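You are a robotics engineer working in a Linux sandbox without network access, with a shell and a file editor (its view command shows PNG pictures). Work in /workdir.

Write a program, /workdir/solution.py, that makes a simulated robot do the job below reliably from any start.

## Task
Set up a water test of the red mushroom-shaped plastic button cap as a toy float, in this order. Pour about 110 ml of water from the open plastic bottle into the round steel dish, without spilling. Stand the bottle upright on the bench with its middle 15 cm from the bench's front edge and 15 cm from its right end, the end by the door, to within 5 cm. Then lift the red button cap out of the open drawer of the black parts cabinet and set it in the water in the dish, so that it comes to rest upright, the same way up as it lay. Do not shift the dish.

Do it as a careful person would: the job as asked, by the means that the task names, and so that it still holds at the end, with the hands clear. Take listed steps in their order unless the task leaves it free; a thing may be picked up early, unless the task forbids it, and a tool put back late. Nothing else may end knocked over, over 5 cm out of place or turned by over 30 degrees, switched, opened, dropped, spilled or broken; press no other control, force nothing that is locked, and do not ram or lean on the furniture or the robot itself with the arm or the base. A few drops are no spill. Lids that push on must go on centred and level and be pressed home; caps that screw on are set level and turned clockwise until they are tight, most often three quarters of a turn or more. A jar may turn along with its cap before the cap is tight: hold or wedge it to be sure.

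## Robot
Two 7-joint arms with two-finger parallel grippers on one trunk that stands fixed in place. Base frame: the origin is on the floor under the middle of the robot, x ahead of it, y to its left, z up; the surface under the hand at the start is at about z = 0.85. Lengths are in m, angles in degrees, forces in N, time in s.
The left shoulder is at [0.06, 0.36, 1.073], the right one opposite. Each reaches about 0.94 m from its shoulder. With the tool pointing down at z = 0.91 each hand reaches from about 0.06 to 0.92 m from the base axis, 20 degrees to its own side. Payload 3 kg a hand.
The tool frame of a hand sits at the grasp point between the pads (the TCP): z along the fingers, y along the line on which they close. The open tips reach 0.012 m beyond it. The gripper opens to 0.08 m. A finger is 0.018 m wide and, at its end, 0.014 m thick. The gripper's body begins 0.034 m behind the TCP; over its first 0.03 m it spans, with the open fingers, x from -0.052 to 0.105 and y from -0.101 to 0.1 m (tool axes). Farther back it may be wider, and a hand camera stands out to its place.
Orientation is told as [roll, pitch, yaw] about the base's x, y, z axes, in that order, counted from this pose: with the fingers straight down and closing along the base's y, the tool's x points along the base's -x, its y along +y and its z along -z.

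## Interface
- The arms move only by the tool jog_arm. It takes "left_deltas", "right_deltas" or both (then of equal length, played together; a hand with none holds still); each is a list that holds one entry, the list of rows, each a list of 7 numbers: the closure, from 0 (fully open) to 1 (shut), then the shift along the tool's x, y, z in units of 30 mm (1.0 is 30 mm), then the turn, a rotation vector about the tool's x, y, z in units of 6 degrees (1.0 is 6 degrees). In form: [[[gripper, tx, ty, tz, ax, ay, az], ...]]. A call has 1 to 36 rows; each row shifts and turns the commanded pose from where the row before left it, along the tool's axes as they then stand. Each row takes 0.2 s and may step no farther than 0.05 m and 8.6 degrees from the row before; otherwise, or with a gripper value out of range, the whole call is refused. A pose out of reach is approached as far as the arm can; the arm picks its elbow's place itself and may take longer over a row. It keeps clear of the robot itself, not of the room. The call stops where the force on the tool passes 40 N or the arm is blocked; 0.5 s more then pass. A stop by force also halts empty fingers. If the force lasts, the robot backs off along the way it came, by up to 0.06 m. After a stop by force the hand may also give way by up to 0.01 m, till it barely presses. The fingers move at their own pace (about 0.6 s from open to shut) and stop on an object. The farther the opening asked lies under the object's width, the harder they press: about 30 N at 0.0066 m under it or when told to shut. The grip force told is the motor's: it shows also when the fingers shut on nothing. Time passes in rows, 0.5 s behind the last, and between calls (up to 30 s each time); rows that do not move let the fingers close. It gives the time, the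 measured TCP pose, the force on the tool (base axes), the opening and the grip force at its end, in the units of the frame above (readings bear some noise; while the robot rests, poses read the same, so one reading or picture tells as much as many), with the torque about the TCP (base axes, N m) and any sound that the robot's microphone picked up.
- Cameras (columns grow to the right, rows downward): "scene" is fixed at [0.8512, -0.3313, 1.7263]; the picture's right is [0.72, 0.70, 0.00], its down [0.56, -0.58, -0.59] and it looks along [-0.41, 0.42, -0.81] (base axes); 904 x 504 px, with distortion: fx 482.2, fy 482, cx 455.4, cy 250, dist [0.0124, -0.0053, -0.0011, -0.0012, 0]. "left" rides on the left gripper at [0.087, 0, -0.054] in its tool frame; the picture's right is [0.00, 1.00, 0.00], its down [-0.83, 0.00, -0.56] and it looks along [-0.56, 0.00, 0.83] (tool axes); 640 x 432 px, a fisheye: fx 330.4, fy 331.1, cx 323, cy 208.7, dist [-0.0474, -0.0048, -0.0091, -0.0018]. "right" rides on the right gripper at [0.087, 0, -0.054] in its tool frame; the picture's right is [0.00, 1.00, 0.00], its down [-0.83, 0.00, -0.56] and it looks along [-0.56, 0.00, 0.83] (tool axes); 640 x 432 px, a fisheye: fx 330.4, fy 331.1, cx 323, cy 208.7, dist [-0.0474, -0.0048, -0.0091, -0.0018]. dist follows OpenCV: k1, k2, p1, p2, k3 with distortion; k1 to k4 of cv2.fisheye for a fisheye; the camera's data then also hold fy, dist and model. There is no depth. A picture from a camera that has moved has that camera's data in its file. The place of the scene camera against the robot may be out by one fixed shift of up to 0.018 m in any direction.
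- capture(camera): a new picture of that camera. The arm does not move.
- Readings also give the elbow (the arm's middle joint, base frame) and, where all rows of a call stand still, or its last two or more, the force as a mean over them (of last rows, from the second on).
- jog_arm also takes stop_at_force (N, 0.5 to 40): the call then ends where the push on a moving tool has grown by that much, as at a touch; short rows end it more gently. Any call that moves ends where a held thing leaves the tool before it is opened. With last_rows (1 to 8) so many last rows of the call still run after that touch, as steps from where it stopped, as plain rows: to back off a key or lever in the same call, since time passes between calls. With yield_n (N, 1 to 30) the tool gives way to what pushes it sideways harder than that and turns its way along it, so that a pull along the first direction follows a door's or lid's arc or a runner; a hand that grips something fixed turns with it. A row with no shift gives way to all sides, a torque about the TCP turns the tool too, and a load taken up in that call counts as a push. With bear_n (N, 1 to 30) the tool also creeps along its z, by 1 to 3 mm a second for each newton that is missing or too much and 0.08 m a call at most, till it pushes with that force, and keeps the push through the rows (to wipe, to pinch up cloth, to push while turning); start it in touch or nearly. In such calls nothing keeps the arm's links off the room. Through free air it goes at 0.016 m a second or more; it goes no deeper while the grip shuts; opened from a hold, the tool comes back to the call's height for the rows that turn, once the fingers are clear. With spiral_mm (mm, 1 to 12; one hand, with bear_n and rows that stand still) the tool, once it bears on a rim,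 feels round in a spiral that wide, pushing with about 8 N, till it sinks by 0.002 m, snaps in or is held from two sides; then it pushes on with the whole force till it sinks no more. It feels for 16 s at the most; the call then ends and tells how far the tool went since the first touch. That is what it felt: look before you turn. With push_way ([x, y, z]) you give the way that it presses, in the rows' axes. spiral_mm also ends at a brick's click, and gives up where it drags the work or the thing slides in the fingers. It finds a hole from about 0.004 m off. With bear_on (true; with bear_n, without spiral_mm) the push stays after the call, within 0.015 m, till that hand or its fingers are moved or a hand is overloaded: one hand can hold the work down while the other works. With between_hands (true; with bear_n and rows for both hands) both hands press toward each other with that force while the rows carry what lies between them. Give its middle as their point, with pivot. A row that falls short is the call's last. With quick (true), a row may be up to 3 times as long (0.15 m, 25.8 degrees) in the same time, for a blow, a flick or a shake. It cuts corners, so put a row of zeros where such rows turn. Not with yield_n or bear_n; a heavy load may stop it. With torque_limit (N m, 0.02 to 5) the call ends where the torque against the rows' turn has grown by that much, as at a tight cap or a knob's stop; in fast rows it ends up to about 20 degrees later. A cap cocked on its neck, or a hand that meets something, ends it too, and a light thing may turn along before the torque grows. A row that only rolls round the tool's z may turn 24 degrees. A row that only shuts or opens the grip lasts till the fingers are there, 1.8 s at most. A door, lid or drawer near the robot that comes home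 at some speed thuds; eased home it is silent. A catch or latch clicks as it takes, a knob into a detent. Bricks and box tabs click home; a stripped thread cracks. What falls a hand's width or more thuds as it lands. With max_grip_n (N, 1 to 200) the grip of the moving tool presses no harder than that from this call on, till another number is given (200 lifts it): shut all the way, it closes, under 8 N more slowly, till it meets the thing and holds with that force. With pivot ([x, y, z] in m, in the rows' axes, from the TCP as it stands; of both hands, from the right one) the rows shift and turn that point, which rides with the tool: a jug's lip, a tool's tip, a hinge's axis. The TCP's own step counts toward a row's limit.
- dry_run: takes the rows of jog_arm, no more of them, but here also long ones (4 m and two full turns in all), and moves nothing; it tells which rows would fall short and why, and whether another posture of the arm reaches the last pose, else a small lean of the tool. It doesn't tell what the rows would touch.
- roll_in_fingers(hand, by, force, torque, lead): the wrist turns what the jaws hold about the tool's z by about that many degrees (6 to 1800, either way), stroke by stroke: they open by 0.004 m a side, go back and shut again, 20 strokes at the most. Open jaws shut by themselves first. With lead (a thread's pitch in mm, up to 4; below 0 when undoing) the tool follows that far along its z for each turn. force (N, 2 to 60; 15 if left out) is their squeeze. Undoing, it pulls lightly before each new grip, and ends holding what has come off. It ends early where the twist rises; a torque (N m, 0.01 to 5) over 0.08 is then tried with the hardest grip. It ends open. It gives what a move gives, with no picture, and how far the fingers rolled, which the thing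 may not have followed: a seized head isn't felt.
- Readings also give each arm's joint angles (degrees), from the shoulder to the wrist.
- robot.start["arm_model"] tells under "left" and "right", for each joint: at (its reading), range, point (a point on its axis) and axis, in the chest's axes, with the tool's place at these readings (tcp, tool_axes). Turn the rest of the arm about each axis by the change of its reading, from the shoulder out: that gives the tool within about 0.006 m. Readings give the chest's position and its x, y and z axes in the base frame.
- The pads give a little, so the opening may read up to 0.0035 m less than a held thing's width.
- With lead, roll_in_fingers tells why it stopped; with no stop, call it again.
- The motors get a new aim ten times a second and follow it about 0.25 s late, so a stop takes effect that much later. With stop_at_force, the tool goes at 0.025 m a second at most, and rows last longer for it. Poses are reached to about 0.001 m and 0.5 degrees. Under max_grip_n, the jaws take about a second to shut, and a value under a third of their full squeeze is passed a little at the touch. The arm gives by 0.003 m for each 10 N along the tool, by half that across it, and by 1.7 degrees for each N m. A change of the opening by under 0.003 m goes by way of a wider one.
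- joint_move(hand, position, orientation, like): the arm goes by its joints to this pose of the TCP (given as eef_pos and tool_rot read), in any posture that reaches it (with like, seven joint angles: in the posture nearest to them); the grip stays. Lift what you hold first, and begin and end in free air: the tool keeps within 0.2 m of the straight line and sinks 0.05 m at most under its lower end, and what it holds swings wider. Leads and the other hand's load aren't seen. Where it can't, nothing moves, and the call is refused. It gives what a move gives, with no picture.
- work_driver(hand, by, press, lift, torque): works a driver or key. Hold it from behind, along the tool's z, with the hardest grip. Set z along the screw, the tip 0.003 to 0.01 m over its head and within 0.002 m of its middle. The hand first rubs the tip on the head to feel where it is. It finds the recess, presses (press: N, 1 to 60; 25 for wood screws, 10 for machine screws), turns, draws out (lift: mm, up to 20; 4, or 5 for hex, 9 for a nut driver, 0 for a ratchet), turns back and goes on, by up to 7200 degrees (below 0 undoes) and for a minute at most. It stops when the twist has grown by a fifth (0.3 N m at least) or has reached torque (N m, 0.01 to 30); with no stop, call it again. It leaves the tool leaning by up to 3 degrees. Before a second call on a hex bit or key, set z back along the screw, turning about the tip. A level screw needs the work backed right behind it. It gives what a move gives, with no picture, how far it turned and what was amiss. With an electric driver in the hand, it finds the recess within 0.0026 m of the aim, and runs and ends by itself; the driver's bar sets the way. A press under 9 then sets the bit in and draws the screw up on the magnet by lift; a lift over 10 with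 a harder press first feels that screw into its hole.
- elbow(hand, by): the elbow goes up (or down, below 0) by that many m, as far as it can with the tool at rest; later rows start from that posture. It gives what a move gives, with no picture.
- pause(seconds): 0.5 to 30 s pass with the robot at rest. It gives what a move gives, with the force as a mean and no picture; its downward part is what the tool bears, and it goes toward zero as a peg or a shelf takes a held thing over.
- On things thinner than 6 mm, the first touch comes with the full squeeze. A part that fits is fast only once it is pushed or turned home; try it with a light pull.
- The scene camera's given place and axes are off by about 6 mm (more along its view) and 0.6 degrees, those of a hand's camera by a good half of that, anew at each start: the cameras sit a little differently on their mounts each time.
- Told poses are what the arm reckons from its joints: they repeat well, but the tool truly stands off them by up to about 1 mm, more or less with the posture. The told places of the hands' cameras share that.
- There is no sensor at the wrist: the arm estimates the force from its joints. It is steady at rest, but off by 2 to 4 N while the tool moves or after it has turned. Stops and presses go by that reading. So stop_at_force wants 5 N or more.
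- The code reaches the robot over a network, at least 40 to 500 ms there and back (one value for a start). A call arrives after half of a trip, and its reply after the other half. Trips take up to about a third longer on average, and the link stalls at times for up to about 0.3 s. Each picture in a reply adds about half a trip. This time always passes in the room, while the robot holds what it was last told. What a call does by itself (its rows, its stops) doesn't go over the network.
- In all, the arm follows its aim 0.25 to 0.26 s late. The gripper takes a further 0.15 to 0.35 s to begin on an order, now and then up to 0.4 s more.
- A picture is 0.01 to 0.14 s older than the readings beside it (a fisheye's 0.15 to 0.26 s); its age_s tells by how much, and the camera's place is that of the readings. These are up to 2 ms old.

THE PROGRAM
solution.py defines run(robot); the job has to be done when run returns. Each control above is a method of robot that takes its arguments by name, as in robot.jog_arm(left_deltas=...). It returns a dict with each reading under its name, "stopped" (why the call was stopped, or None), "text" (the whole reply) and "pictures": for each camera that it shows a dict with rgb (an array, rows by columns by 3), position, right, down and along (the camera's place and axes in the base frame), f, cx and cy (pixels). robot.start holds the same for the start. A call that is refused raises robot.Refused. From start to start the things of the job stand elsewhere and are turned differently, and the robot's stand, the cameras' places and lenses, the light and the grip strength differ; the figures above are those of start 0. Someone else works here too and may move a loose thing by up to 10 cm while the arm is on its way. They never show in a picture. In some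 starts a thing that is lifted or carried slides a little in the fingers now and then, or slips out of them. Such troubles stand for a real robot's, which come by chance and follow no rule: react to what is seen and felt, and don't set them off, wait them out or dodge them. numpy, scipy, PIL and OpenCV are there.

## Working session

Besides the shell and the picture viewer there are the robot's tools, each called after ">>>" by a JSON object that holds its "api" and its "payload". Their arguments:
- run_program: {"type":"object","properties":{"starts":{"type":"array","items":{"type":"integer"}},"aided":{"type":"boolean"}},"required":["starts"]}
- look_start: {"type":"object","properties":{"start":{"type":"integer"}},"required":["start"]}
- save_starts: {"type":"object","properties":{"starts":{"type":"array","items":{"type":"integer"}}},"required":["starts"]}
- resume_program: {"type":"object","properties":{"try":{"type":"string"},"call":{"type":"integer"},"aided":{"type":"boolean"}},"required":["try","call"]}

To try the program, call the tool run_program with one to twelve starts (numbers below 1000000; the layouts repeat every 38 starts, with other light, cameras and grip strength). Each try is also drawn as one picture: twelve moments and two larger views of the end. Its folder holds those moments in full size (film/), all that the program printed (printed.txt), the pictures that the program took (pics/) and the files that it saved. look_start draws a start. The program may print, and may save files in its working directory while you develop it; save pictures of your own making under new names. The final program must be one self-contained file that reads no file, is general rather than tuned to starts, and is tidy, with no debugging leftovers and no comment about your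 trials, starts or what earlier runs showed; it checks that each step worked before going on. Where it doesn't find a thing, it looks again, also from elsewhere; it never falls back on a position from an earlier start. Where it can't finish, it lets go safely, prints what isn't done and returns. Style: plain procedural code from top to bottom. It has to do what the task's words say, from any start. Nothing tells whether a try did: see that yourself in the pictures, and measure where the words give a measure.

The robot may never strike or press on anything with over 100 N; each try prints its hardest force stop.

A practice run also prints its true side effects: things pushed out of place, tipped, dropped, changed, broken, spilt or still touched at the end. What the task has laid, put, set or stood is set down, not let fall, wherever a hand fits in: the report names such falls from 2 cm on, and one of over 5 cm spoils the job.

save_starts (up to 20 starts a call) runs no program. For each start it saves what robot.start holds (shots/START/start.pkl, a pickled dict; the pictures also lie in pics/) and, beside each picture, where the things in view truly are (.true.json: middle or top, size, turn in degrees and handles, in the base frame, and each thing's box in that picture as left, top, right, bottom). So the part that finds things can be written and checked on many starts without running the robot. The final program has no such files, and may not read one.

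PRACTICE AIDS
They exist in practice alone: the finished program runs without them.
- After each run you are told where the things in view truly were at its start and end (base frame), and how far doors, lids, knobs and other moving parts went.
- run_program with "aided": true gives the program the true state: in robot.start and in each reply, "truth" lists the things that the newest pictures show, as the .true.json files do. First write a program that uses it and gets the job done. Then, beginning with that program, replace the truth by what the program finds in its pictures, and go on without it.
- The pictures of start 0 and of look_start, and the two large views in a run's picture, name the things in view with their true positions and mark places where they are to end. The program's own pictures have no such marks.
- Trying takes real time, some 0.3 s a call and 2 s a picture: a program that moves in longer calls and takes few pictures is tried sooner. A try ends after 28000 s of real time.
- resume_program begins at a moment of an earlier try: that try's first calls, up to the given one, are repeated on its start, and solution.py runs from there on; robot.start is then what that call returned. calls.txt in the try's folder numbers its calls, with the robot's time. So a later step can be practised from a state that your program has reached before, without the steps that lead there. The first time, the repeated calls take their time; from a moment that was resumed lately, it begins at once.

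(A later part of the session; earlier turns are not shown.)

>>> {"api": "run_program", "payload": {"starts": [68,72], "aided": true}}

```text
start 68: the program ran to its end; ended at 326 s after 140 calls; force stops 0; side effects: none; picture: runs/010_start68/film.png
truly, at the start (base frame, m): distilled water bottle middle [0.437, -0.218, 0.929], turned 145.0 degrees; parts dish middle [0.565, 0.156, 0.867], turned -62.0 degrees; bench front strip top [0.46, 0.6, 0.85], turned -90.0 degrees; mushroom button cap middle [0.927, -0.029, 0.907], turned -90.0 degrees; lid middle [0.65, -0.23, 0.858], turned -90.0 degrees; battery pack middle [0.691, 0.512, 0.896], turned -90.0 degrees; sweep button middle [0.637, 0.508, 0.883], slid to -0.0 (shut 0.0, open 0.003); servo tester switch middle [0.637, 0.544, 0.882], turned to -12.0 degrees (shut -12.0, open 12.0); servo horn middle [0.699, 0.578, 0.921], turned to -0.0 degrees (shut -92.0, open 92.0); wire drawer middle [1.068, 0.209, 1.2], slid to 0.0 (shut 0.0, open 0.118); servo tester middle [0.665, 0.55, 0.884], turned -90.0 degrees; fourth-lowest-row third-from-left drawer middle [1.069, 0.239, 1.067], slid to 0.0 (shut 0.0, open 0.118); fourth-lowest-row fourth-from-left drawer middle [1.069, 0.18, 1.067], slid to 0.0 (shut 0.0, open 0.118); servos drawer middle [1.069, 0.12, 1.157], slid to 0.0 (shut 0.0, open 0.118)
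truly, at the end (base frame, m): distilled water bottle middle [0.481, -0.22, 0.929], turned -145.0 degrees; parts dish middle [0.565, 0.156, 0.867], turned -62.0 degrees; bench front strip top [0.46, 0.6, 0.85], turned -90.0 degrees; mushroom button cap middle [0.924, -0.029, 0.907], turned -90.0 degrees; thick tied wire coil middle [1.021, -0.002, 1.069], turned -60.0 degrees; thin tied wire coil middle [1.022, -0.002, 1.058], turned -90.0 degrees; battery box middle [1.024, -0.021, 1.013], turned -91.0 degrees; long hex bolt middle [1.058, -0.053, 1.105], turned -5.0 degrees; angle bracket middle [1.029, 0.058, 1.063], turned -108.0 degrees; fifth-lowest-row far-right drawer middle [1.064, -0.059, 1.112], slid to 0.004 (shut 0.0, open 0.118); fifth-lowest-row seventh-from-left drawer middle [1.068, 0.001, 1.112], slid to 0.0 (shut 0.0, open 0.118); fourth-lowest-row far-right drawer middle [1.068, -0.059, 1.067], slid to 0.0 (shut 0.0, open 0.118); small heat sink middle [1.048, 0.06, 1.105], turned -80.0 degrees; fourth-lowest-row seventh-from-left drawer middle [1.068, 0.001, 1.067], slid to 0.0 (shut 0.0, open 0.118); motors drawer middle [1.068, -0.059, 1.157], slid to 0.0 (shut 0.0, open 0.118); nuts drawer middle [1.068, 0.001, 1.157], slid to 0.0 (shut 0.0, open 0.118)
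truly, parts that move: sweep button slides from 0 (shut) to 3 (open) mm: -0 at the start, -0 to -0 on the way, -0 at the end; servo tester switch turns from -12 (shut) to 12 (open) degrees: -12 at the start, -12 to -12 on the way, -12 at the end; servo horn turns from -92 (shut) to 92 (open) degrees: -0 at the start, -0 to -0 on the way, -0 at the end; wire drawer slides from 0 (shut) to 118 (open) mm: 0 at the start, 0 to 0 on the way, 0 at the end; fourth-lowest-row third-from-left drawer slides from 0 (shut) to 118 (open) mm: 0 at the start, 0 to 0 on the way, 0 at the end; fourth-lowest-row fourth-from-left drawer slides from 0 (shut) to 118 (open) mm: 0 at the start, 0 to 0 on the way, 0 at the end; servos drawer slides from 0 (shut) to 118 (open) mm: 0 at the start, 0 to 0 on the way, 0 at the end; bottom-row far-right drawer slides from 0 (shut) to 118 (open) mm: 115 at the start, 113.9 to 118 on the way, 117.7 at the end
Poured 112 ml.
Setback: the hand met something on its way to the cap.
Setback: the hand met something on its way to the cap.
Setback: the hand met something on its way to the cap.
Setback: the hand met something on its way to the cap.
Setback: the hand met something on its way to the cap.
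Not done: floating the cap.

start 72: the program ran to its end; ended at 208 s after 90 calls; force stops 0; side effects: none; picture: runs/010_start72/film.png
truly, at the start (base frame, m): distilled water bottle middle [0.43, -0.024, 0.929], turned -145.0 degrees; parts dish middle [0.283, 0.188, 0.867], turned 123.0 degrees; bench front strip top [0.31, 0.6, 0.85], turned -90.0 degrees; mushroom button cap middle [0.777, -0.029, 0.907], turned -90.0 degrees; boards drawer middle [0.918, 0.329, 1.2], slid to 0.0 (shut 0.0, open 0.118); terminals drawer middle [0.919, 0.299, 1.157], slid to 0.0 (shut 0.0, open 0.118); relays drawer middle [0.919, 0.359, 1.157], slid to 0.0 (shut 0.0, open 0.118); fifth-lowest-row second-from-left drawer middle [0.919, 0.299, 1.112], slid to 0.0 (shut 0.0, open 0.118); gears drawer middle [0.919, 0.239, 1.157], slid to 0.0 (shut 0.0, open 0.118); fifth-lowest-row far-left drawer middle [0.919, 0.359, 1.112], slid to 0.0 (shut 0.0, open 0.118); short relay middle [0.922, 0.301, 1.113], turned -96.0 degrees; micro servo middle [0.908, 0.358, 1.061], turned -98.0 degrees; wire drawer middle [0.918, 0.21, 1.2], slid to 0.0 (shut 0.0, open 0.118); fifth-lowest-row third-from-left drawer middle [0.919, 0.239, 1.112], slid to 0.0 (shut 0.0, open 0.118); fourth-lowest-row second-from-left drawer middle [0.919, 0.299, 1.067], slid to 0.0 (shut 0.0, open 0.118); fourth-lowest-row far-left drawer middle [0.919, 0.359, 1.067], slid to 0.0 (shut 0.0, open 0.118)
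truly, at the end (base frame, m): distilled water bottle middle [0.412, -0.013, 0.929], turned 75.0 degrees; parts dish middle [0.283, 0.188, 0.867], turned 123.0 degrees; bench front strip top [0.31, 0.6, 0.85], turned -90.0 degrees; mushroom button cap middle [0.777, -0.029, 0.907], turned -90.0 degrees; lid middle [0.5, -0.23, 0.858], turned -90.0 degrees; project box middle [0.777, -0.029, 0.886], turned -90.0 degrees; alcohol dispenser dish middle [0.5, 0.9, 0.95], slid to -0.0 (shut 0.0, open 0.007); servo angle dial middle [0.491, 0.588, 0.889], turned to -0.0 degrees (shut -90.0, open 90.0); relay middle [0.86, -0.07, 1.11], turned -90.0 degrees; bottom-row far-right drawer middle [0.803, -0.029, 0.889], slid to 0.115 (shut 0.0, open 0.118); servo horn middle [0.549, 0.578, 0.921], turned to -0.0 degrees (shut -92.0, open 92.0); servo tester switch middle [0.487, 0.544, 0.882], turned to -12.0 degrees (shut -12.0, open 12.0); flux brush middle [0.488, 0.825, 0.866], turned -32.0 degrees; practice board middle [0.52, 0.69, 0.858], turned -86.0 degrees; battery box middle [0.874, -0.021, 1.013], turned -91.0 degrees; sweep button middle [0.487, 0.508, 0.883], slid to -0.0 (shut 0.0, open 0.003)
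truly, parts that move: boards drawer slides from 0 (shut) to 118 (open) mm: 0 at the start, 0 to 0 on the way, 0 at the end; terminals drawer slides from 0 (shut) to 118 (open) mm: 0 at the start, 0 to 0 on the way, 0 at the end; relays drawer slides from 0 (shut) to 118 (open) mm: 0 at the start, 0 to 0 on the way, 0 at the end; fifth-lowest-row second-from-left drawer slides from 0 (shut) to 118 (open) mm: 0 at the start, 0 to 0 on the way, 0 at the end; gears drawer slides from 0 (shut) to 118 (open) mm: 0 at the start, 0 to 0 on the way, 0 at the end; fifth-lowest-row far-left drawer slides from 0 (shut) to 118 (open) mm: 0 at the start, 0 to 0 on the way, 0 at the end; wire drawer slides from 0 (shut) to 118 (open) mm: 0 at the start, 0 to 0 on the way, 0 at the end; fifth-lowest-row third-from-left drawer slides from 0 (shut) to 118 (open) mm: 0 at the start, 0 to 0 on the way, 0 at the end
Setback: the bottle was not seen in the fingers.
Setback: the bottle was not seen in the fingers.
Setback: the bottle was not seen in the fingers.
Setback: the bottle was not seen in the fingers.
Setback: the bottle was not seen in the fingers.
Setback: the bottle does not stand where it was set down.
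Not done: pouring the water, standing the bottle at its place, floating the cap.
```

```bash
cd /workdir && wc -l src/*.py && cat src/a_head.py src/b_geom.py src/c_motion.py
```

```text
   86 src/a_head.py
  196 src/b_geom.py
  119 src/c_motion.py
  173 src/d_vision.py
   29 src/dev.py
   83 src/e_find.py
  173 src/f_bottle.py
   68 src/g_cap.py
   53 src/h_run.py
  980 total
"""Pour water into the dish, stand the bottle by the bench's corner, float the button cap.

A pose is [x, y, z, heading, dip]: the TCP, the compass direction in which the fingers
lean and their angle under the level (degrees), with the camera on top. Headings are not
wrapped, so they also tell which way round the wrist is wound.
"""
import cv2
import numpy as np
from scipy import ndimage
from scipy.optimize import least_squares
from scipy.spatial.transform import Rotation

UP = np.array([0.0, 0.0, 1.0])
LEVEL = np.eye(3)
HANDS = ("left", "right")
SIDE = {"left": 1.0, "right": -1.0}
OTHER = {"left": "right", "right": "left"}

# The job.
POUR_ML = 110.0
GOAL_FROM_EDGES = 0.15
BENCH_Z = 0.85
SAFE_Z = BENCH_Z + 0.25
BOTTLE_HAND = "right"
ATTEMPTS = 5

# Shapes of the things (m).
BOTTLE_RADIUS = 0.029
BOTTLE_HEIGHT = 0.158
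MOUTH_RADIUS = 0.013
RING_RADIUS = 0.016
RING_HEIGHT = 0.141
WATERLINE_RADIUS = 0.0278
BOTTLE_ML_PER_M = 2510.0
DISH_RADIUS = 0.0516
DISH_HEIGHT = 0.0347
DISH_FLOOR = 0.0035
DISH_ML_PER_M = 6500.0
LID_HEIGHT = 0.016
CAP_RADIUS = 0.019
CAP_RIM_HEIGHT = 0.012
DRAWER_HEIGHT = 0.06

# Corners of the cabinet and of its open drawer, from the cap in that drawer.
FURNITURE = {"cabinet": np.array([[0.06, -0.075, -0.06], [0.3, 0.43, 0.34]]),
             "drawer": np.array([[-0.058, -0.06, -0.06], [0.07, 0.06, 0.008]])}

# What stays in the bottle (ml) when it is held at a tilt (degrees).
KEPT_ML = (30.0, 70.0, 96.0, 128.0, 200.0, 250.0)
KEPT_AT_TILT = (99.0, 93.1, 90.0, 86.8, 79.3, 74.0)

# The circle by which each thing is known (the bottle's blue ring, the rims of the dish and the cap):
# the shade in which it shows, the share of it that must show, its size, and its height over the bench.
CIRCLES = {
    "bottle": dict(shade="blue", share=0.5, radius=RING_RADIUS, rounding=0.0012,
                   height=RING_HEIGHT, height_doubt=0.001, size_weight=0.3),
    "dish": dict(shade="grey", share=0.5, radius=DISH_RADIUS, rounding=0.0,
                 height=DISH_HEIGHT, height_doubt=0.0005, size_weight=1.0),
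    "cap": dict(shade="red", share=0.7, radius=CAP_RADIUS, rounding=0.003,
                height=DRAWER_HEIGHT, height_doubt=0.01, size_weight=0.1),
}

# The hand's camera, and how far it may sit off its told place (m, radians).
CAMERA_PLACE = np.array([0.087, 0.0, -0.054])
CAMERA_SIGHT = np.array([-0.56, 0.0, 0.828])
FIELD_OF_VIEW = np.radians(60)
MOUNT_DOUBT = np.array([0.003, 0.003, 0.006, 0.007, 0.007, 0.007])

# Balls (x, y, z, radius) that cover the hand, in tool axes.
HAND_BALLS = np.array(
    [[0, y, -0.055, 0.023] for y in (-0.08, -0.04, 0, 0.04, 0.08)]
    + [[0, y, -0.085, 0.028] for y in (-0.075, -0.035, 0.035, 0.075)]
    + [[0, y, -0.125, 0.028] for y in (-0.062, 0.062)]
    + [[-0.036, 0, -0.074, 0.02], [-0.036, 0, -0.094, 0.02], [0.087, 0, -0.054, 0.02],
       [0, 0, -0.14, 0.045], [0, 0, -0.19, 0.047], [0, 0, -0.235, 0.05]])
FINGER_BALLS = np.array([[0, y, -0.01, 0.025] for y in (-0.04, 0, 0.04)])
FULL_OPENING = 0.08

# Balls (back from the wrist, aside, radius) that cover the forearm.
FOREARM_BALLS = [(0.0, 0.0, 0.056), (0.0, 0.08, 0.054), (0.07, 0.08, 0.05), (0.14, 0.05, 0.055),
                 (0.2, 0.01, 0.062), (0.26, 0.0, 0.06), (0.32, 0.0, 0.065), (0.384, 0.0, 0.065)]

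# How the bottle is held: height of the grasp, dip of the fingers, its axis beyond the TCP.
GRASP_HEIGHT = 0.08
GRASP_DIP = 10.0
GRASP_DEPTH = 0.003


class Setback(Exception):
    """A step of the job did not work."""


# ---------------------------------------------------------------- geometry

def unit(v):
    return v / np.linalg.norm(v, axis=-1, keepdims=True)


def compass(heading):
    a = np.radians(heading)
    return np.stack([np.cos(a), np.sin(a), np.zeros_like(a)], -1)


def tool_axes(pose):
    """Rotation matrices (columns x, y, z) of one pose or of an array of poses."""
    ahead = compass(pose[..., 3])
    dip = np.radians(pose[..., 4])[..., None]
    x = np.sin(dip) * ahead + np.cos(dip) * UP
    z = np.cos(dip) * ahead - np.sin(dip) * UP
    return np.stack([x, np.cross(z, x), z], -1)


def pose_with(tool_point, place, heading, dip):
    """The pose that brings a point given in tool axes to a place."""
    pose = np.array([*place, heading, dip], float)
    pose[:3] -= tool_axes(pose) @ tool_point
    return pose


def view_pose(target, distance, heading, dip):
    return pose_with(CAMERA_PLACE + distance * CAMERA_SIGHT, target, heading, dip)


def shifted(pose, shift):
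    return pose + np.r_[shift, 0.0, 0.0]


def raised(pose, z):
    return shifted(pose, max(0.0, z - pose[2]) * UP)


def apart(a, b):
    """The distance of two places as seen from above."""
    return np.linalg.norm(a[:2] - b[:2])


def on_bench(place):
    return np.r_[place[:2], BENCH_Z]


# ---------------------------------------------------------------- planning

def arm_model(start, hand):
    told = start["arm_model"][hand]
    chest, axes = np.array(start["chest position"]), np.array(start["chest axes"])
    return dict(at=np.array(told["at"]), range=np.array(told["range"]),
                point=np.array(told["point"]) @ axes + chest,
                axis=unit(np.array(told["axis"]) @ axes),
                tcp=np.array(told["tcp"]) @ axes + chest,
                tool=Rotation.from_matrix((np.array(told["tool_axes"]) @ axes).T).as_matrix())


def forward(arm, joints):
    """TCP, tool axes, joint points and joint axes for each row of joint angles."""
    turn = np.tile(np.eye(3), (len(joints), 1, 1))
    shift = np.zeros((len(joints), 3))
    points, axes = [], []
    for i, (point, axis) in enumerate(zip(arm["point"], arm["axis"])):
        points.append(turn @ point + shift)
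        axes.append(turn @ axis)
        change = np.outer(joints[:, i] - arm["at"][i], axis)
        turn = turn @ Rotation.from_rotvec(change, degrees=True).as_matrix()
        shift = points[-1] - turn @ point
    return turn @ arm["tcp"] + shift, turn @ arm["tool"], np.stack(points, 1), np.stack(axes, 1)


def step_joints(arm, joints, poses):
    """The nearest joint angles that reach the poses, the distance left, and how far from singular they are."""
    wanted = tool_axes(poses)
    for _ in range(4):
        tcp, tool, points, axes = forward(arm, joints)
        twist = Rotation.from_matrix(wanted @ tool.transpose(0, 2, 1)).as_rotvec()
        error = np.hstack([poses[:, :3] - tcp, 0.3 * twist])
        rates = np.concatenate([np.cross(axes, tcp[:, None] - points), 0.3 * axes], 2)
        square = rates.transpose(0, 2, 1) @ rates + 5e-5 * np.eye(6)
        change = np.degrees(rates @ np.linalg.solve(square, error[..., None]))[..., 0]
        joints = np.clip(joints + np.clip(change, -15, 15), *arm["range"].T)
    return joints, np.linalg.norm(error, axis=1), np.linalg.svd(rates, compute_uv=False)[:, -1]


def arm_balls(arm, joints, tool_balls):
    """Centres and radii of balls that cover the tool, then the wrist, the forearm and the elbow."""
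    tcp, tool, points, axes = forward(arm, joints)
    elbow, wrist = points[:, 3], points[:, 4]
    links = [((wrist + points[:, 6]) / 2, 0.05)]
    links += [(wrist - back * axes[:, 4] + aside * axes[:, 5], radius) for back, aside, radius in FOREARM_BALLS]
    links += [(elbow + aside * axes[:, 3], 0.068) for aside in (-0.055, 0.055)]
    on_tool = tcp[:, None] + tool_balls[:, :3] @ tool.transpose(0, 2, 1)
    return (np.concatenate([on_tool, np.stack([centre for centre, _ in links], 1)], 1),
            np.r_[tool_balls[:, 3], [radius for _, radius in links]])


def gap_to_post(points, top, radius):
    beside = np.linalg.norm(points[..., :2] - top[:2], axis=-1) - radius
    return np.hypot(np.maximum(beside, 0), np.maximum(points[..., 2] - top[2], 0))


def gap_to_box(points, low, high):
    return np.linalg.norm(np.maximum(np.maximum(low - points, points - high), 0), axis=-1)


def clearance(job, hand, joints, load, ignore):
    """Least distance of the arm and its load from the room, for each row of joints."""
    tool_balls = np.vstack([load, FINGER_BALLS, HAND_BALLS])
    centres, radii = arm_balls(job["arm"][hand], joints, tool_balls)
    other = job["arm"][OTHER[hand]]
    others, other_radii = arm_balls(other, joint_angles(job, OTHER[hand])[None], HAND_BALLS)
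    gap = (np.linalg.norm(centres[:, :, None] - others[0], axis=-1) - other_radii).min(2) - 0.03
    gap = np.minimum(gap, gap_to_post(centres, other["point"][0] + 0.1 * UP, 0.15))
    if "bottle" in job["at"] and "bottle" not in ignore and job["held"] != "bottle":
        mouth = job["at"]["bottle"]["centre"] + (BOTTLE_HEIGHT - RING_HEIGHT) * UP
        gap = np.minimum(gap, gap_to_post(centres, mouth, BOTTLE_RADIUS))
    tool, body = slice(len(tool_balls)), slice(len(load) + len(FINGER_BALLS), None)
    shoulder = job["arm"][hand]["point"][0]
    gap[:, tool] = np.minimum(gap[:, tool], gap_to_post(centres[:, tool], shoulder + 0.2 * UP, 0.13))
    gap[:, body] = np.minimum(gap[:, body], centres[:, body, 2] - BENCH_Z - LID_HEIGHT)
    if "dish" in job["at"] and "dish" not in ignore:
        gap = np.minimum(gap, gap_to_post(centres, job["at"]["dish"]["centre"], DISH_RADIUS))
    for name, corners in FURNITURE.items():
        if job["drawer"] is not None and name not in ignore:
            gap = np.minimum(gap, gap_to_box(centres, *(job["drawer"] + corners)))
    return (gap - radii).min(1)


def rate_paths(job, hand, paths, load, ignore):
    """How safely the arm can follow each path: over 0 it can, at 1 it has room to spare.

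    ignore maps a thing's name to the legs, counted from the end, on which the hand may come close to it.
    """
    arm, paths = job["arm"][hand], np.array(paths)
    joints = np.tile(joint_angles(job, hand), (len(paths), 1))
    here = np.tile(job["pose"][hand], (len(paths), 1))
    worst = np.ones(paths.shape[:2])
    for leg in range(paths.shape[1]):
        way = paths[:, leg] - here
        near = [name for name, legs in ignore.items() if leg - paths.shape[1] in legs]
        steps = int(max(np.abs(way[:, :3]).max() / 0.025, np.abs(way[:, 3:]).max() / 6)) + 1
        for share in np.arange(1, steps + 1) / steps:
            joints, miss, freedom = step_joints(arm, joints, here + share * way)
            slack = np.minimum(joints - arm["range"][:, 0], arm["range"][:, 1] - joints).min(1)
            room = clearance(job, hand, joints, np.reshape(load, (-1, 4)), near)
            worst[:, leg] = np.min([worst[:, leg], (slack - 2) / 15, 1.2 - miss / 0.002,
                                    freedom / 0.07, room / 0.025], axis=0)
        here = paths[:, leg]
    return worst.min(1), worst.mean(1)


def best_path(job, hand, paths, load=(), ignore=None, costs=0.0, enough=0.7):
    """The detour, if one is needed, that leads to the safest of the paths, and that path."""
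    here, side = job["pose"][hand], SIDE[hand]
    turning = np.abs(np.array(paths)[:, 0, 3] - here[3])
    best, choice = -np.inf, None
    for hub, lowest in ((None, 0.0), (0.12, 0.0), (0.36, 0.0), (0.2, SAFE_Z)):
        detours = [[] for _ in paths]
        for detour, path in zip(detours, paths if hub else []):
            z = max(here[2], path[0][2], lowest)
            detour += [np.array([0.45, side * hub, z, side * np.clip(side * end[3], 20, 220),
                                 end[4] if job["held"] else 75.0]) for end in (here, path[0])]
            if lowest:
                detour[:] = [raised(here, z), *detour, raised(path[0], z)]
        routes = [detour + list(path) for detour, path in zip(detours, paths)]
        worst, mean = rate_paths(job, hand, routes, load, ignore or {})
        merit = worst + 0.3 * mean - turning / 2000 - np.asarray(costs) - 0.05 * len(detours[0])
        k = np.argmax(np.where(worst > 0.1, merit, -np.inf))
        if worst[k] > 0.1 and merit[k] > best:
            best, choice = merit[k], (detours[k], list(paths[k]))
            job["rating"] = worst[k]  # DEV
            if worst[k] >= enough:
                break
    if choice is None:
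        raise Setback(f"the {hand} arm has no safe way to go")
    dev("  plan", hand, round(job["rating"], 2), len(choice[0]), choice[1][-1].round(3))  # DEV
    return choice


def headings(hand):
    """The headings that the wrist of a hand can be wound to."""
    return SIDE[hand] * np.arange(-120.0, 291.0, 10.0)


def joint_angles(job, hand):
    return np.array(job["reply"][hand + "_joint angles"], float)


# ---------------------------------------------------------------- moving

def measured(job, hand):
    """The TCP and the tool's axes as the arm reads them."""
    turn = Rotation.from_euler("xyz", job["reply"][hand + "_tool_rot"], degrees=True)
    return np.array(job["reply"][hand + "_eef_pos"]), turn.as_matrix() @ np.diag([-1.0, 1.0, -1.0])


def measured_pose(job, hand, near_heading):
    tcp, axes = measured(job, hand)
    heading = np.degrees(np.arctan2(axes[0, 1], -axes[1, 1]))
    heading += 360 * np.round((near_heading - heading) / 360)
    return np.r_[tcp, heading, np.degrees(np.arctan2(-axes[2, 2], axes[2, 0]))]


def jog(job, hand, poses, **options):
    """One call that takes the hand through the poses, a row each; gives why it stopped, if it did."""
    tcp, axes = measured(job, hand)
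    rows = []
    for pose in poses:
        next_axes = tool_axes(pose)
        turn = Rotation.from_matrix(axes.T @ next_axes).as_rotvec(degrees=True)
        rows.append([job["closure"][hand], *((pose[:3] - tcp) @ axes / 0.03).tolist(), *(turn / 6).tolist()])
        tcp, axes = pose[:3], next_axes
    job["reply"] = job["robot"].jog_arm(**{hand + "_deltas": [rows]}, **options)
    tcp, axes = measured(job, hand)
    misses = [np.linalg.norm(p[:3] - tcp) + 0.1 * np.linalg.norm(tool_axes(p) - axes) for p in poses]
    job["pose"][hand] = measured_pose(job, hand, poses[int(np.argmin(misses))][3])
    dev_jog(job, hand, poses)  # DEV
    if job["held"] and job["reply"][job["holder"] + "_opening"] < job["width"] - 0.012:
        lost, job["held"] = job["held"], None
        raise Setback(f"the {lost} slipped out of the fingers")
    return job["reply"]["stopped"] or (misses[-1] > 0.012 and "the arm fell short") or None


def eased(start, end, rows):
    share = np.arange(1, rows + 1) / rows
    return list(start + np.multiply.outer(share * share * (3 - 2 * share), end - start))


def try_move(job, hand, path, pace=1.0, **options):
    """Go from pose to pose, easing in and out; gives why it stopped, if it did."""
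    calls, here = [[]], job["pose"][hand]
    for pose in path:
        way = pose - here
        rows = 1.5 * max(np.linalg.norm(way[:3]) / 0.045, np.linalg.norm(way[3:]) / 8.0) / pace
        parts = int(rows // 34) + 1
        for part in range(parts):
            poses = eased(here + way * part / parts, here + way * (part + 1) / parts, int(rows / parts) + 2)
            if len(calls[-1]) + len(poses) > 36:
                calls.append([])
            calls[-1] += poses
        here = pose
    for poses in calls:
        stopped = poses and jog(job, hand, poses, **options)
        if stopped:
            return stopped
    return None


def move(job, hand, path, pace=1.0, **options):
    stopped = try_move(job, hand, path, pace, **options)
    if stopped:
        raise Setback(f"the {hand} arm was stopped ({stopped})")


def set_opening(job, hand, opening, rows=3, **options):
    """Open or shut the fingers in place; gives the opening that they came to."""
    job["closure"][hand] = float(np.clip(1 - opening / FULL_OPENING, 0, 1))
    jog(job, hand, [job["pose"][hand]] * rows, **options)
    return job["reply"][hand + "_opening"]


def go(job, hand, paths, pace=1.0, **planning):
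    """Go to the first pose of the safest of the paths; gives that path."""
    detour, path = best_path(job, hand, paths, **planning)
    move(job, hand, detour + path[:1], pace)
    return path


def feel_to(job, hand, pose, slack):
    """Go slowly to a pose, stopping at a touch; tells whether the hand came within slack of it."""
    for force in (6, 9):
        try_move(job, hand, [pose], 0.3, stop_at_force=force)
        if np.linalg.norm(job["pose"][hand][:3] - pose[:3]) < slack:
            return True
    return False


def grip(job, hand, thing, width, force):
    opening = set_opening(job, hand, 0.0, rows=8, max_grip_n=force)
    if abs(opening - width) > 0.006:
        raise Setback(f"the fingers missed the {thing}")
    job.update(held=thing, holder=hand, width=opening)


def release(job, hand, opening):
    job["held"] = None
    set_opening(job, hand, opening, rows=5)


def go_home(job, hand, heading):
    """Bring the empty hand up and in before its shoulder, where the arm has its easiest posture."""
    here, side = raised(job["pose"][hand], SAFE_Z), SIDE[hand]
    turns = (side * np.clip(side * here[3], 0, 220), heading)
    move(job, hand, [here] + [np.array([0.45, 0.22 * side, SAFE_Z + 0.06, turn, 80.0]) for turn in turns])
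    job["reply"] = job["robot"].elbow(hand=hand, by=0.2)
    dev_jog(job, hand, [job["pose"][hand]])  # DEV


def use_hand(job, hand):
    """Put the other arm out of the way."""
    other, side = OTHER[hand], -SIDE[hand]
    if job["hand"] == other:
        go_home(job, other, 180 * side)
        move(job, other, [np.array([0.3, 0.7 * side, SAFE_Z + 0.1, 210 * side, 90.0])])
    job["hand"] = hand
```

```bash
cd /workdir && cat src/d_vision.py src/e_find.py
```

```text
# ---------------------------------------------------------------- pictures

def make_view(picture, hand, mount):
    """A picture's camera, and its shades of colour on a scale of logarithms."""
    red, green, blue = cv2.split(np.log(cv2.GaussianBlur(np.asarray(picture["rgb"], np.float32), (0, 0), 0.8) + 10))
    grey = (red + green + blue) / 3
    return dict(hand=hand, mount=mount, place=np.array(picture["position"], float),
                axes=np.array([picture[way] for way in ("right", "down", "along")], float),
                focal=np.array([picture["f"], picture["fy"]]), middle=np.array([picture["cx"], picture["cy"]]),
                lens=[*picture["dist"][3::-1], 1.0],
                grey=grey, pale=blue, blue=blue - red - 0.5 * grey, tint=blue + green - 2 * red,
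                red=red - green - 0.7 * np.abs(cv2.GaussianBlur(green - blue, (0, 0), 1.5)))


def take_view(job, hand):
    reply = job["robot"].capture(camera=hand)
    dev_pic(job, hand, reply)  # DEV
    return make_view(reply["pictures"][hand], hand, job["mount"][hand])


def project(view, points):
    """The pixels at which points show through the fisheye; far outside the picture where they do not."""
    axes = Rotation.from_rotvec(view["mount"][3:]).as_matrix().T @ view["axes"]
    local = (points - view["place"] - view["mount"][:3] @ view["axes"]) @ axes.T
    off_axis = np.hypot(local[..., :1], local[..., 1:2]) + 1e-9
    angle = np.arctan2(off_axis, local[..., 2:])
    pixels = local[..., :2] * (angle * np.polyval(view["lens"], angle ** 2) / off_axis) * view["focal"]
    return np.where(angle < FIELD_OF_VIEW, pixels + view["middle"], -1000.0)


def sample(image, pixels):
    """The image at a table of pixels; NaN outside of it."""
    return cv2.remap(image, pixels.astype(np.float32), None, cv2.INTER_LINEAR, borderValue=np.nan)


def flatten(view, shade, origin, size, axes=LEVEL):
    """The picture laid on a plane, one cell for each millimetre from the origin on."""
    cells = np.moveaxis(np.indices(size), 0, -1)
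    return sample(view[shade], project(view, origin + cells @ axes[:, :2].T / 1000))


def likeness(view, thing, origin, size, axes=LEVEL):
    """For each cell of a plane, the share of the thing's circle that shows around it."""
    radius = 1000 * CIRCLES[thing]["radius"]
    pad = int(radius) + 6
    flat = flatten(view, CIRCLES[thing]["shade"], origin - axes[:, :2].sum(1) * pad / 1000, np.add(size, 2 * pad), axes)
    flat = cv2.GaussianBlur(flat, (0, 0), 0.7)
    slope = np.nan_to_num(cv2.Sobel(flat, -1, 0, 1) + 1j * cv2.Sobel(flat, -1, 1, 0)) / 8
    grain = slope ** 2 / (np.abs(slope) ** 2 + 0.03 ** 2)

    def beside(image, angle, outward):
        i, j = pad + np.rint((radius + outward) * np.array([np.cos(angle), np.sin(angle)])).astype(int)
        return image[i:i + size[0], j:j + size[1]]

    angles = np.radians(np.arange(0, 360, 10))
    total = np.zeros(size, np.float32)
    for a in angles:
        if thing == "bottle":
            shows = np.tanh((beside(flat, a, -1.5) - np.maximum(beside(flat, a, -6), beside(flat, a, 3))) / 0.1)
        elif thing == "cap":
            shows = np.tanh((beside(flat, a, -3) - np.maximum(beside(flat, a, 3), 0.15)) / 0.25)
        else:
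            shows = (beside(grain, a, 0) * np.exp(-2j * a)).real
        total += np.nan_to_num(shows)
    return total / len(angles)


def search(view, thing, middle, span, axes=LEVEL):
    """The share of the thing's circle that shows, and its centre, at the best place within span of middle."""
    size = np.rint(2000 * np.array(span[:2])).astype(int) + 1
    finds = []
    for height in np.linspace(-span[2], span[2], 2 * min(int(np.ceil(span[2] / 0.0015)), 14) + 1):
        origin = middle + axes @ [-span[0], -span[1], height]
        shares = likeness(view, thing, origin, size, axes)
        broad = ndimage.gaussian_filter(shares, 1.0)
        i, j = np.unravel_index(np.argmax(broad), size)
        finds.append((broad[i, j], shares[i, j], origin + axes @ [i, j, 0] / 1000))
    return max(finds, key=lambda find: find[0])[1:]


def misfit(outline, view, centre):
    """How far, in m, each point of a traced outline lies outside of the circle round centre."""
    pixels = outline["pixels"] - project(view, centre + outline["rim"])
    return (pixels * outline["outward"]).sum(1) * outline["pixel_size"]


def trace(view, thing, centre, axes=LEVEL):
    """Fit the thing's circle to the edges near it; gives the outline, with its centre."""
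    shape, guess = CIRCLES[thing], centre
    rim = (shape["radius"] - shape["rounding"]) * compass(np.arange(0.0, 360.0, 4.0)) @ axes.T
    pixel_size = np.linalg.norm(centre + rim - view["place"], axis=1) / view["focal"][0]
    scatter = 0.5 * pixel_size + 0.0001
    for reach in 1 + np.array([0.003, 0.0015, 0.001]) / pixel_size.mean():
        pixels = project(view, centre + rim)
        outward = unit((np.roll(pixels, -1, 0) - np.roll(pixels, 1, 0))[:, ::-1] * [-1, 1] + 1e-9)
        steps, step = np.linspace(-reach, reach, 81, retstep=True)
        across = steps + (shape["rounding"] / pixel_size)[:, None]
        profile = sample(view[shape["shade"]], pixels[:, None] + across[..., None] * outward[:, None])
        fall = -ndimage.gaussian_filter(profile, (0.6, 0.6 / step), (0, 1), mode=("wrap", "nearest")) / step
        fall = np.nan_to_num(np.abs(fall) if thing == "dish" else fall)
        best = fall.argmax(1)
        clear = (fall.max(1) > 0.008) & (best > 2) & (best < len(steps) - 3)
        outline = dict(view=view, rim=rim, pixels=pixels + steps[best, None] * outward,
                       outward=outward * clear[:, None], pixel_size=pixel_size)
        centre = least_squares(lambda c: np.r_[misfit(outline, view, c) / scatter, (c - guess) / 0.01],
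                               centre, loss="cauchy", x_scale=0.001).x
    fits = clear & (np.abs(misfit(outline, view, centre)) < 2 * scatter)
    return dict(outline, outward=outward * fits[:, None], centre=centre, share=fits.mean())


def spot(view, thing, middle, span, axes=LEVEL):
    """The outline of the thing within span of middle, or None if it does not show there."""
    share, centre = search(view, thing, middle, span, axes)
    outline = trace(view, thing, centre, axes) if share > CIRCLES[thing]["share"] else None
    dev("  spot", thing, round(share, 2), outline and (round(outline["share"], 2), outline["centre"]))  # DEV
    return outline if outline and outline["share"] > 0.45 else None


def settle(job):
    """Fit how the hands' cameras sit on their mounts, and the places of the things, to all outlines."""
    def errors(values):
        mounts = dict(zip(HANDS, values[:12].reshape(2, 6)))
        parts = [mount / MOUNT_DOUBT for mount in mounts.values()]
        for place, centre in zip(job["places"], values[12:].reshape(-1, 3)):
            shape = CIRCLES[place["thing"]]
            parts.append([(centre[2] - BENCH_Z - shape["height"]) / shape["height_doubt"]])
            for outline in place["outlines"]:
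                off = misfit(outline, dict(outline["view"], mount=mounts[outline["view"]["hand"]]), centre)
                swelling = off.mean() / outline["share"] * outline["outward"].any(1)
                parts.append((off - (1 - shape["size_weight"]) * swelling) / (0.001 + 2 * outline["pixel_size"]))
        return np.concatenate(parts)

    start = np.concatenate([job["mount"][hand] for hand in HANDS] + [place["centre"] for place in job["places"]])
    values = least_squares(errors, start, x_scale=0.001).x
    job["mount"] = dict(zip(HANDS, values[:12].reshape(2, 6)))
    for place, centre in zip(job["places"], values[12:].reshape(-1, 3)):
        place["centre"] = centre


def bench_edge(views, origin, size, axes):
    """How far along the first axis the last straight line lies at which the bench's plane turns paler."""
    flat = np.hstack([flatten(view, "pale", origin, size, axes) for view in views])
    step = np.tanh((flat[8:] - flat[:-8]) / 0.25)
    straight = ndimage.uniform_filter1d(np.nan_to_num(step), 60, axis=1)
    strength = ndimage.maximum_filter1d(straight, 9, axis=0).sum(1) / (np.isfinite(step).sum(1) + 100)
    lines, count = ndimage.label(strength > 0.45)
    dev("  edge", count, strength[lines == count].max())  # DEV
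    if not count:
        raise Setback("an edge of the bench was not found")
    return (np.flatnonzero(lines == count).mean() + 4) / 1000


def waterline(view, foot, axes, amounts):
    """How well a gleaming line with tinted water inside it shows in the held bottle for each amount (ml)."""
    ways = compass(np.arange(-112.0, 113.0, 2.0)) @ axes.T
    grey, tint = view["grey"], cv2.GaussianBlur(view["tint"], (0, 0), 1.5)
    shifts = 0.0004 * np.mgrid[-14:15, -5:6].reshape(2, -1).T

    def around(image, amount, outward):
        centres = foot + amount / BOTTLE_ML_PER_M * axes[:, 2] + shifts @ axes[:, :2].T
        return cv2.blur(np.nan_to_num(sample(image, project(view, centres[:, None] + (WATERLINE_RADIUS + outward) * ways))), (5, 1))

    scores = []
    for amount in amounts:
        line = around(grey, amount, 0.0)
        gleam = sum(np.tanh((line - around(grey, amount, outward)) / 0.02) for outward in (-0.0007, 0.0007))
        tinted = around(tint, amount, -0.001) - around(tint, amount, 0.002)
        behind_ring = tinted < -0.15
        shows = np.where(behind_ring, 0.0, gleam + np.tanh(tinted / 0.05)).mean(1) / 3
        scores.append((shows - 0.03 * (np.linalg.norm(shifts, axis=1) / 0.002) ** 1.5).max())
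    return np.array(scores)


# ---------------------------------------------------------------- finding

def survey(job):
    """Look over the whole bench with both hands, from other places each time."""
    change = np.array([0.06, 0.07, -0.03, 25.0, 0.0]) * np.sin(job["surveys"] * np.array([2.0, 4.0, 1.0, 5.0, 0.0]))
    job["surveys"] += 1
    views = []
    for hand in HANDS:
        use_hand(job, hand)
        for pose in ([0.56, 0.2, BENCH_Z + 0.37, 180, 92], [0.48, 0.22, BENCH_Z + 0.43, 180, 62]):
            go(job, hand, [[(pose + change) * [1, SIDE[hand], 1, SIDE[hand], 1]]])
            views.append(take_view(job, hand))
    return views


def expect(job, thing, centre):
    job["at"][thing] = dict(thing=thing, centre=centre, outlines=[])


def guess_place(job, views, thing):
    """Expect the thing where the pictures of a survey agree on it best."""
    origin, size = job["corner"] + CIRCLES[thing]["height"] * UP, (700, 820)
    votes = sum(ndimage.maximum_filter(likeness(view, thing, origin, size), 15).clip(0) ** 3 for view in views)
    votes = ndimage.gaussian_filter(votes, 3)
    places = origin + np.moveaxis(np.indices(size), 0, -1) @ LEVEL[:2] / 1000
    for missed in job["missed"][thing]:
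        votes[np.linalg.norm((places - missed)[..., :2], axis=-1) < 0.04] *= 0.5
    expect(job, thing, places[np.unravel_index(np.argmax(votes), size)])
    dev("  guess", thing, job["at"][thing]["centre"], round(votes.max(), 2), round(votes[np.linalg.norm(places - job["at"][thing]["centre"], axis=-1) > 0.06].max(), 2))  # DEV


def look(job, hand, thing, span=0.13, same=0.006):
    """Find the thing in a new picture, near its last place; gives how far off it was, or None."""
    view, before = take_view(job, hand), job["at"][thing]["centre"]
    outline = spot(view, thing, before, (span, span, 0.006))
    if outline is None:
        return None
    off = np.linalg.norm(project(view, before) - project(view, outline["centre"])) * outline["pixel_size"].mean()
    if off > same or apart(before, outline["centre"]) > 0.03 or not job["at"][thing]["outlines"]:
        expect(job, thing, outline["centre"])
        job["places"].append(job["at"][thing])
    job["at"][thing]["outlines"].append(outline)
    settle(job)
    dev("  look", thing, job["at"][thing]["centre"], "off", round(off, 4), "mount", (job["mount"][hand] * [1e3, 1e3, 1e3, 57, 57, 57]).round(1))  # DEV
    return apart(before, job["at"][thing]["centre"])


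def find(job, hand, thing, distance, dip, seen_from=()):
    """Have a close look at the thing, from another side than the headings given; search if it is not there."""
    seen_from, turns = list(seen_from), headings(hand)
    for attempt in range(4):
        if attempt == 2:
            job["missed"][thing].append(job["at"][thing]["centre"])
            guess_place(job, survey(job), thing)
        use_hand(job, hand)
        costs = 0.5 * np.max([np.cos(np.radians(turns - turn)).clip(-0.5) for turn in seen_from] or [0], axis=0)
        poses = [[view_pose(job["at"][thing]["centre"], distance, turn, dip)] for turn in turns]
        seen_from.append(go(job, hand, poses, costs=costs)[0][3])
        if look(job, hand, thing, same=0.018) is not None:
            return seen_from
    raise Setback(f"the {thing} was not found")


def study_dish(job, hand):
    """Look at the dish from three sides, which also tells how this hand's camera sits."""
    seen_from = []
    for distance, dip in ((0.27, 56.0), (0.27, 56.0), (0.3, 30.0)):
        seen_from = find(job, hand, "dish", distance, dip, seen_from)
    job["calibrated"].add(hand)


def find_things(job):
    views = survey(job)
    front = 0.05 + bench_edge(views, np.array([0.05, -0.2, BENCH_Z]), (500, 600), LEVEL)
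    right = -0.7 + bench_edge(views, np.array([front + 0.02, -0.7, BENCH_Z]), (600, 400), LEVEL[:, [1, 0, 2]])
    job["corner"] = np.array([front, right, BENCH_Z])
    for thing in CIRCLES:
        guess_place(job, views, thing)
    job["drawer"] = job["at"]["cap"]["centre"]
    dev("CORNER", job["corner"], job["drawer"] - job["corner"])  # DEV
    study_dish(job, BOTTLE_HAND)
```

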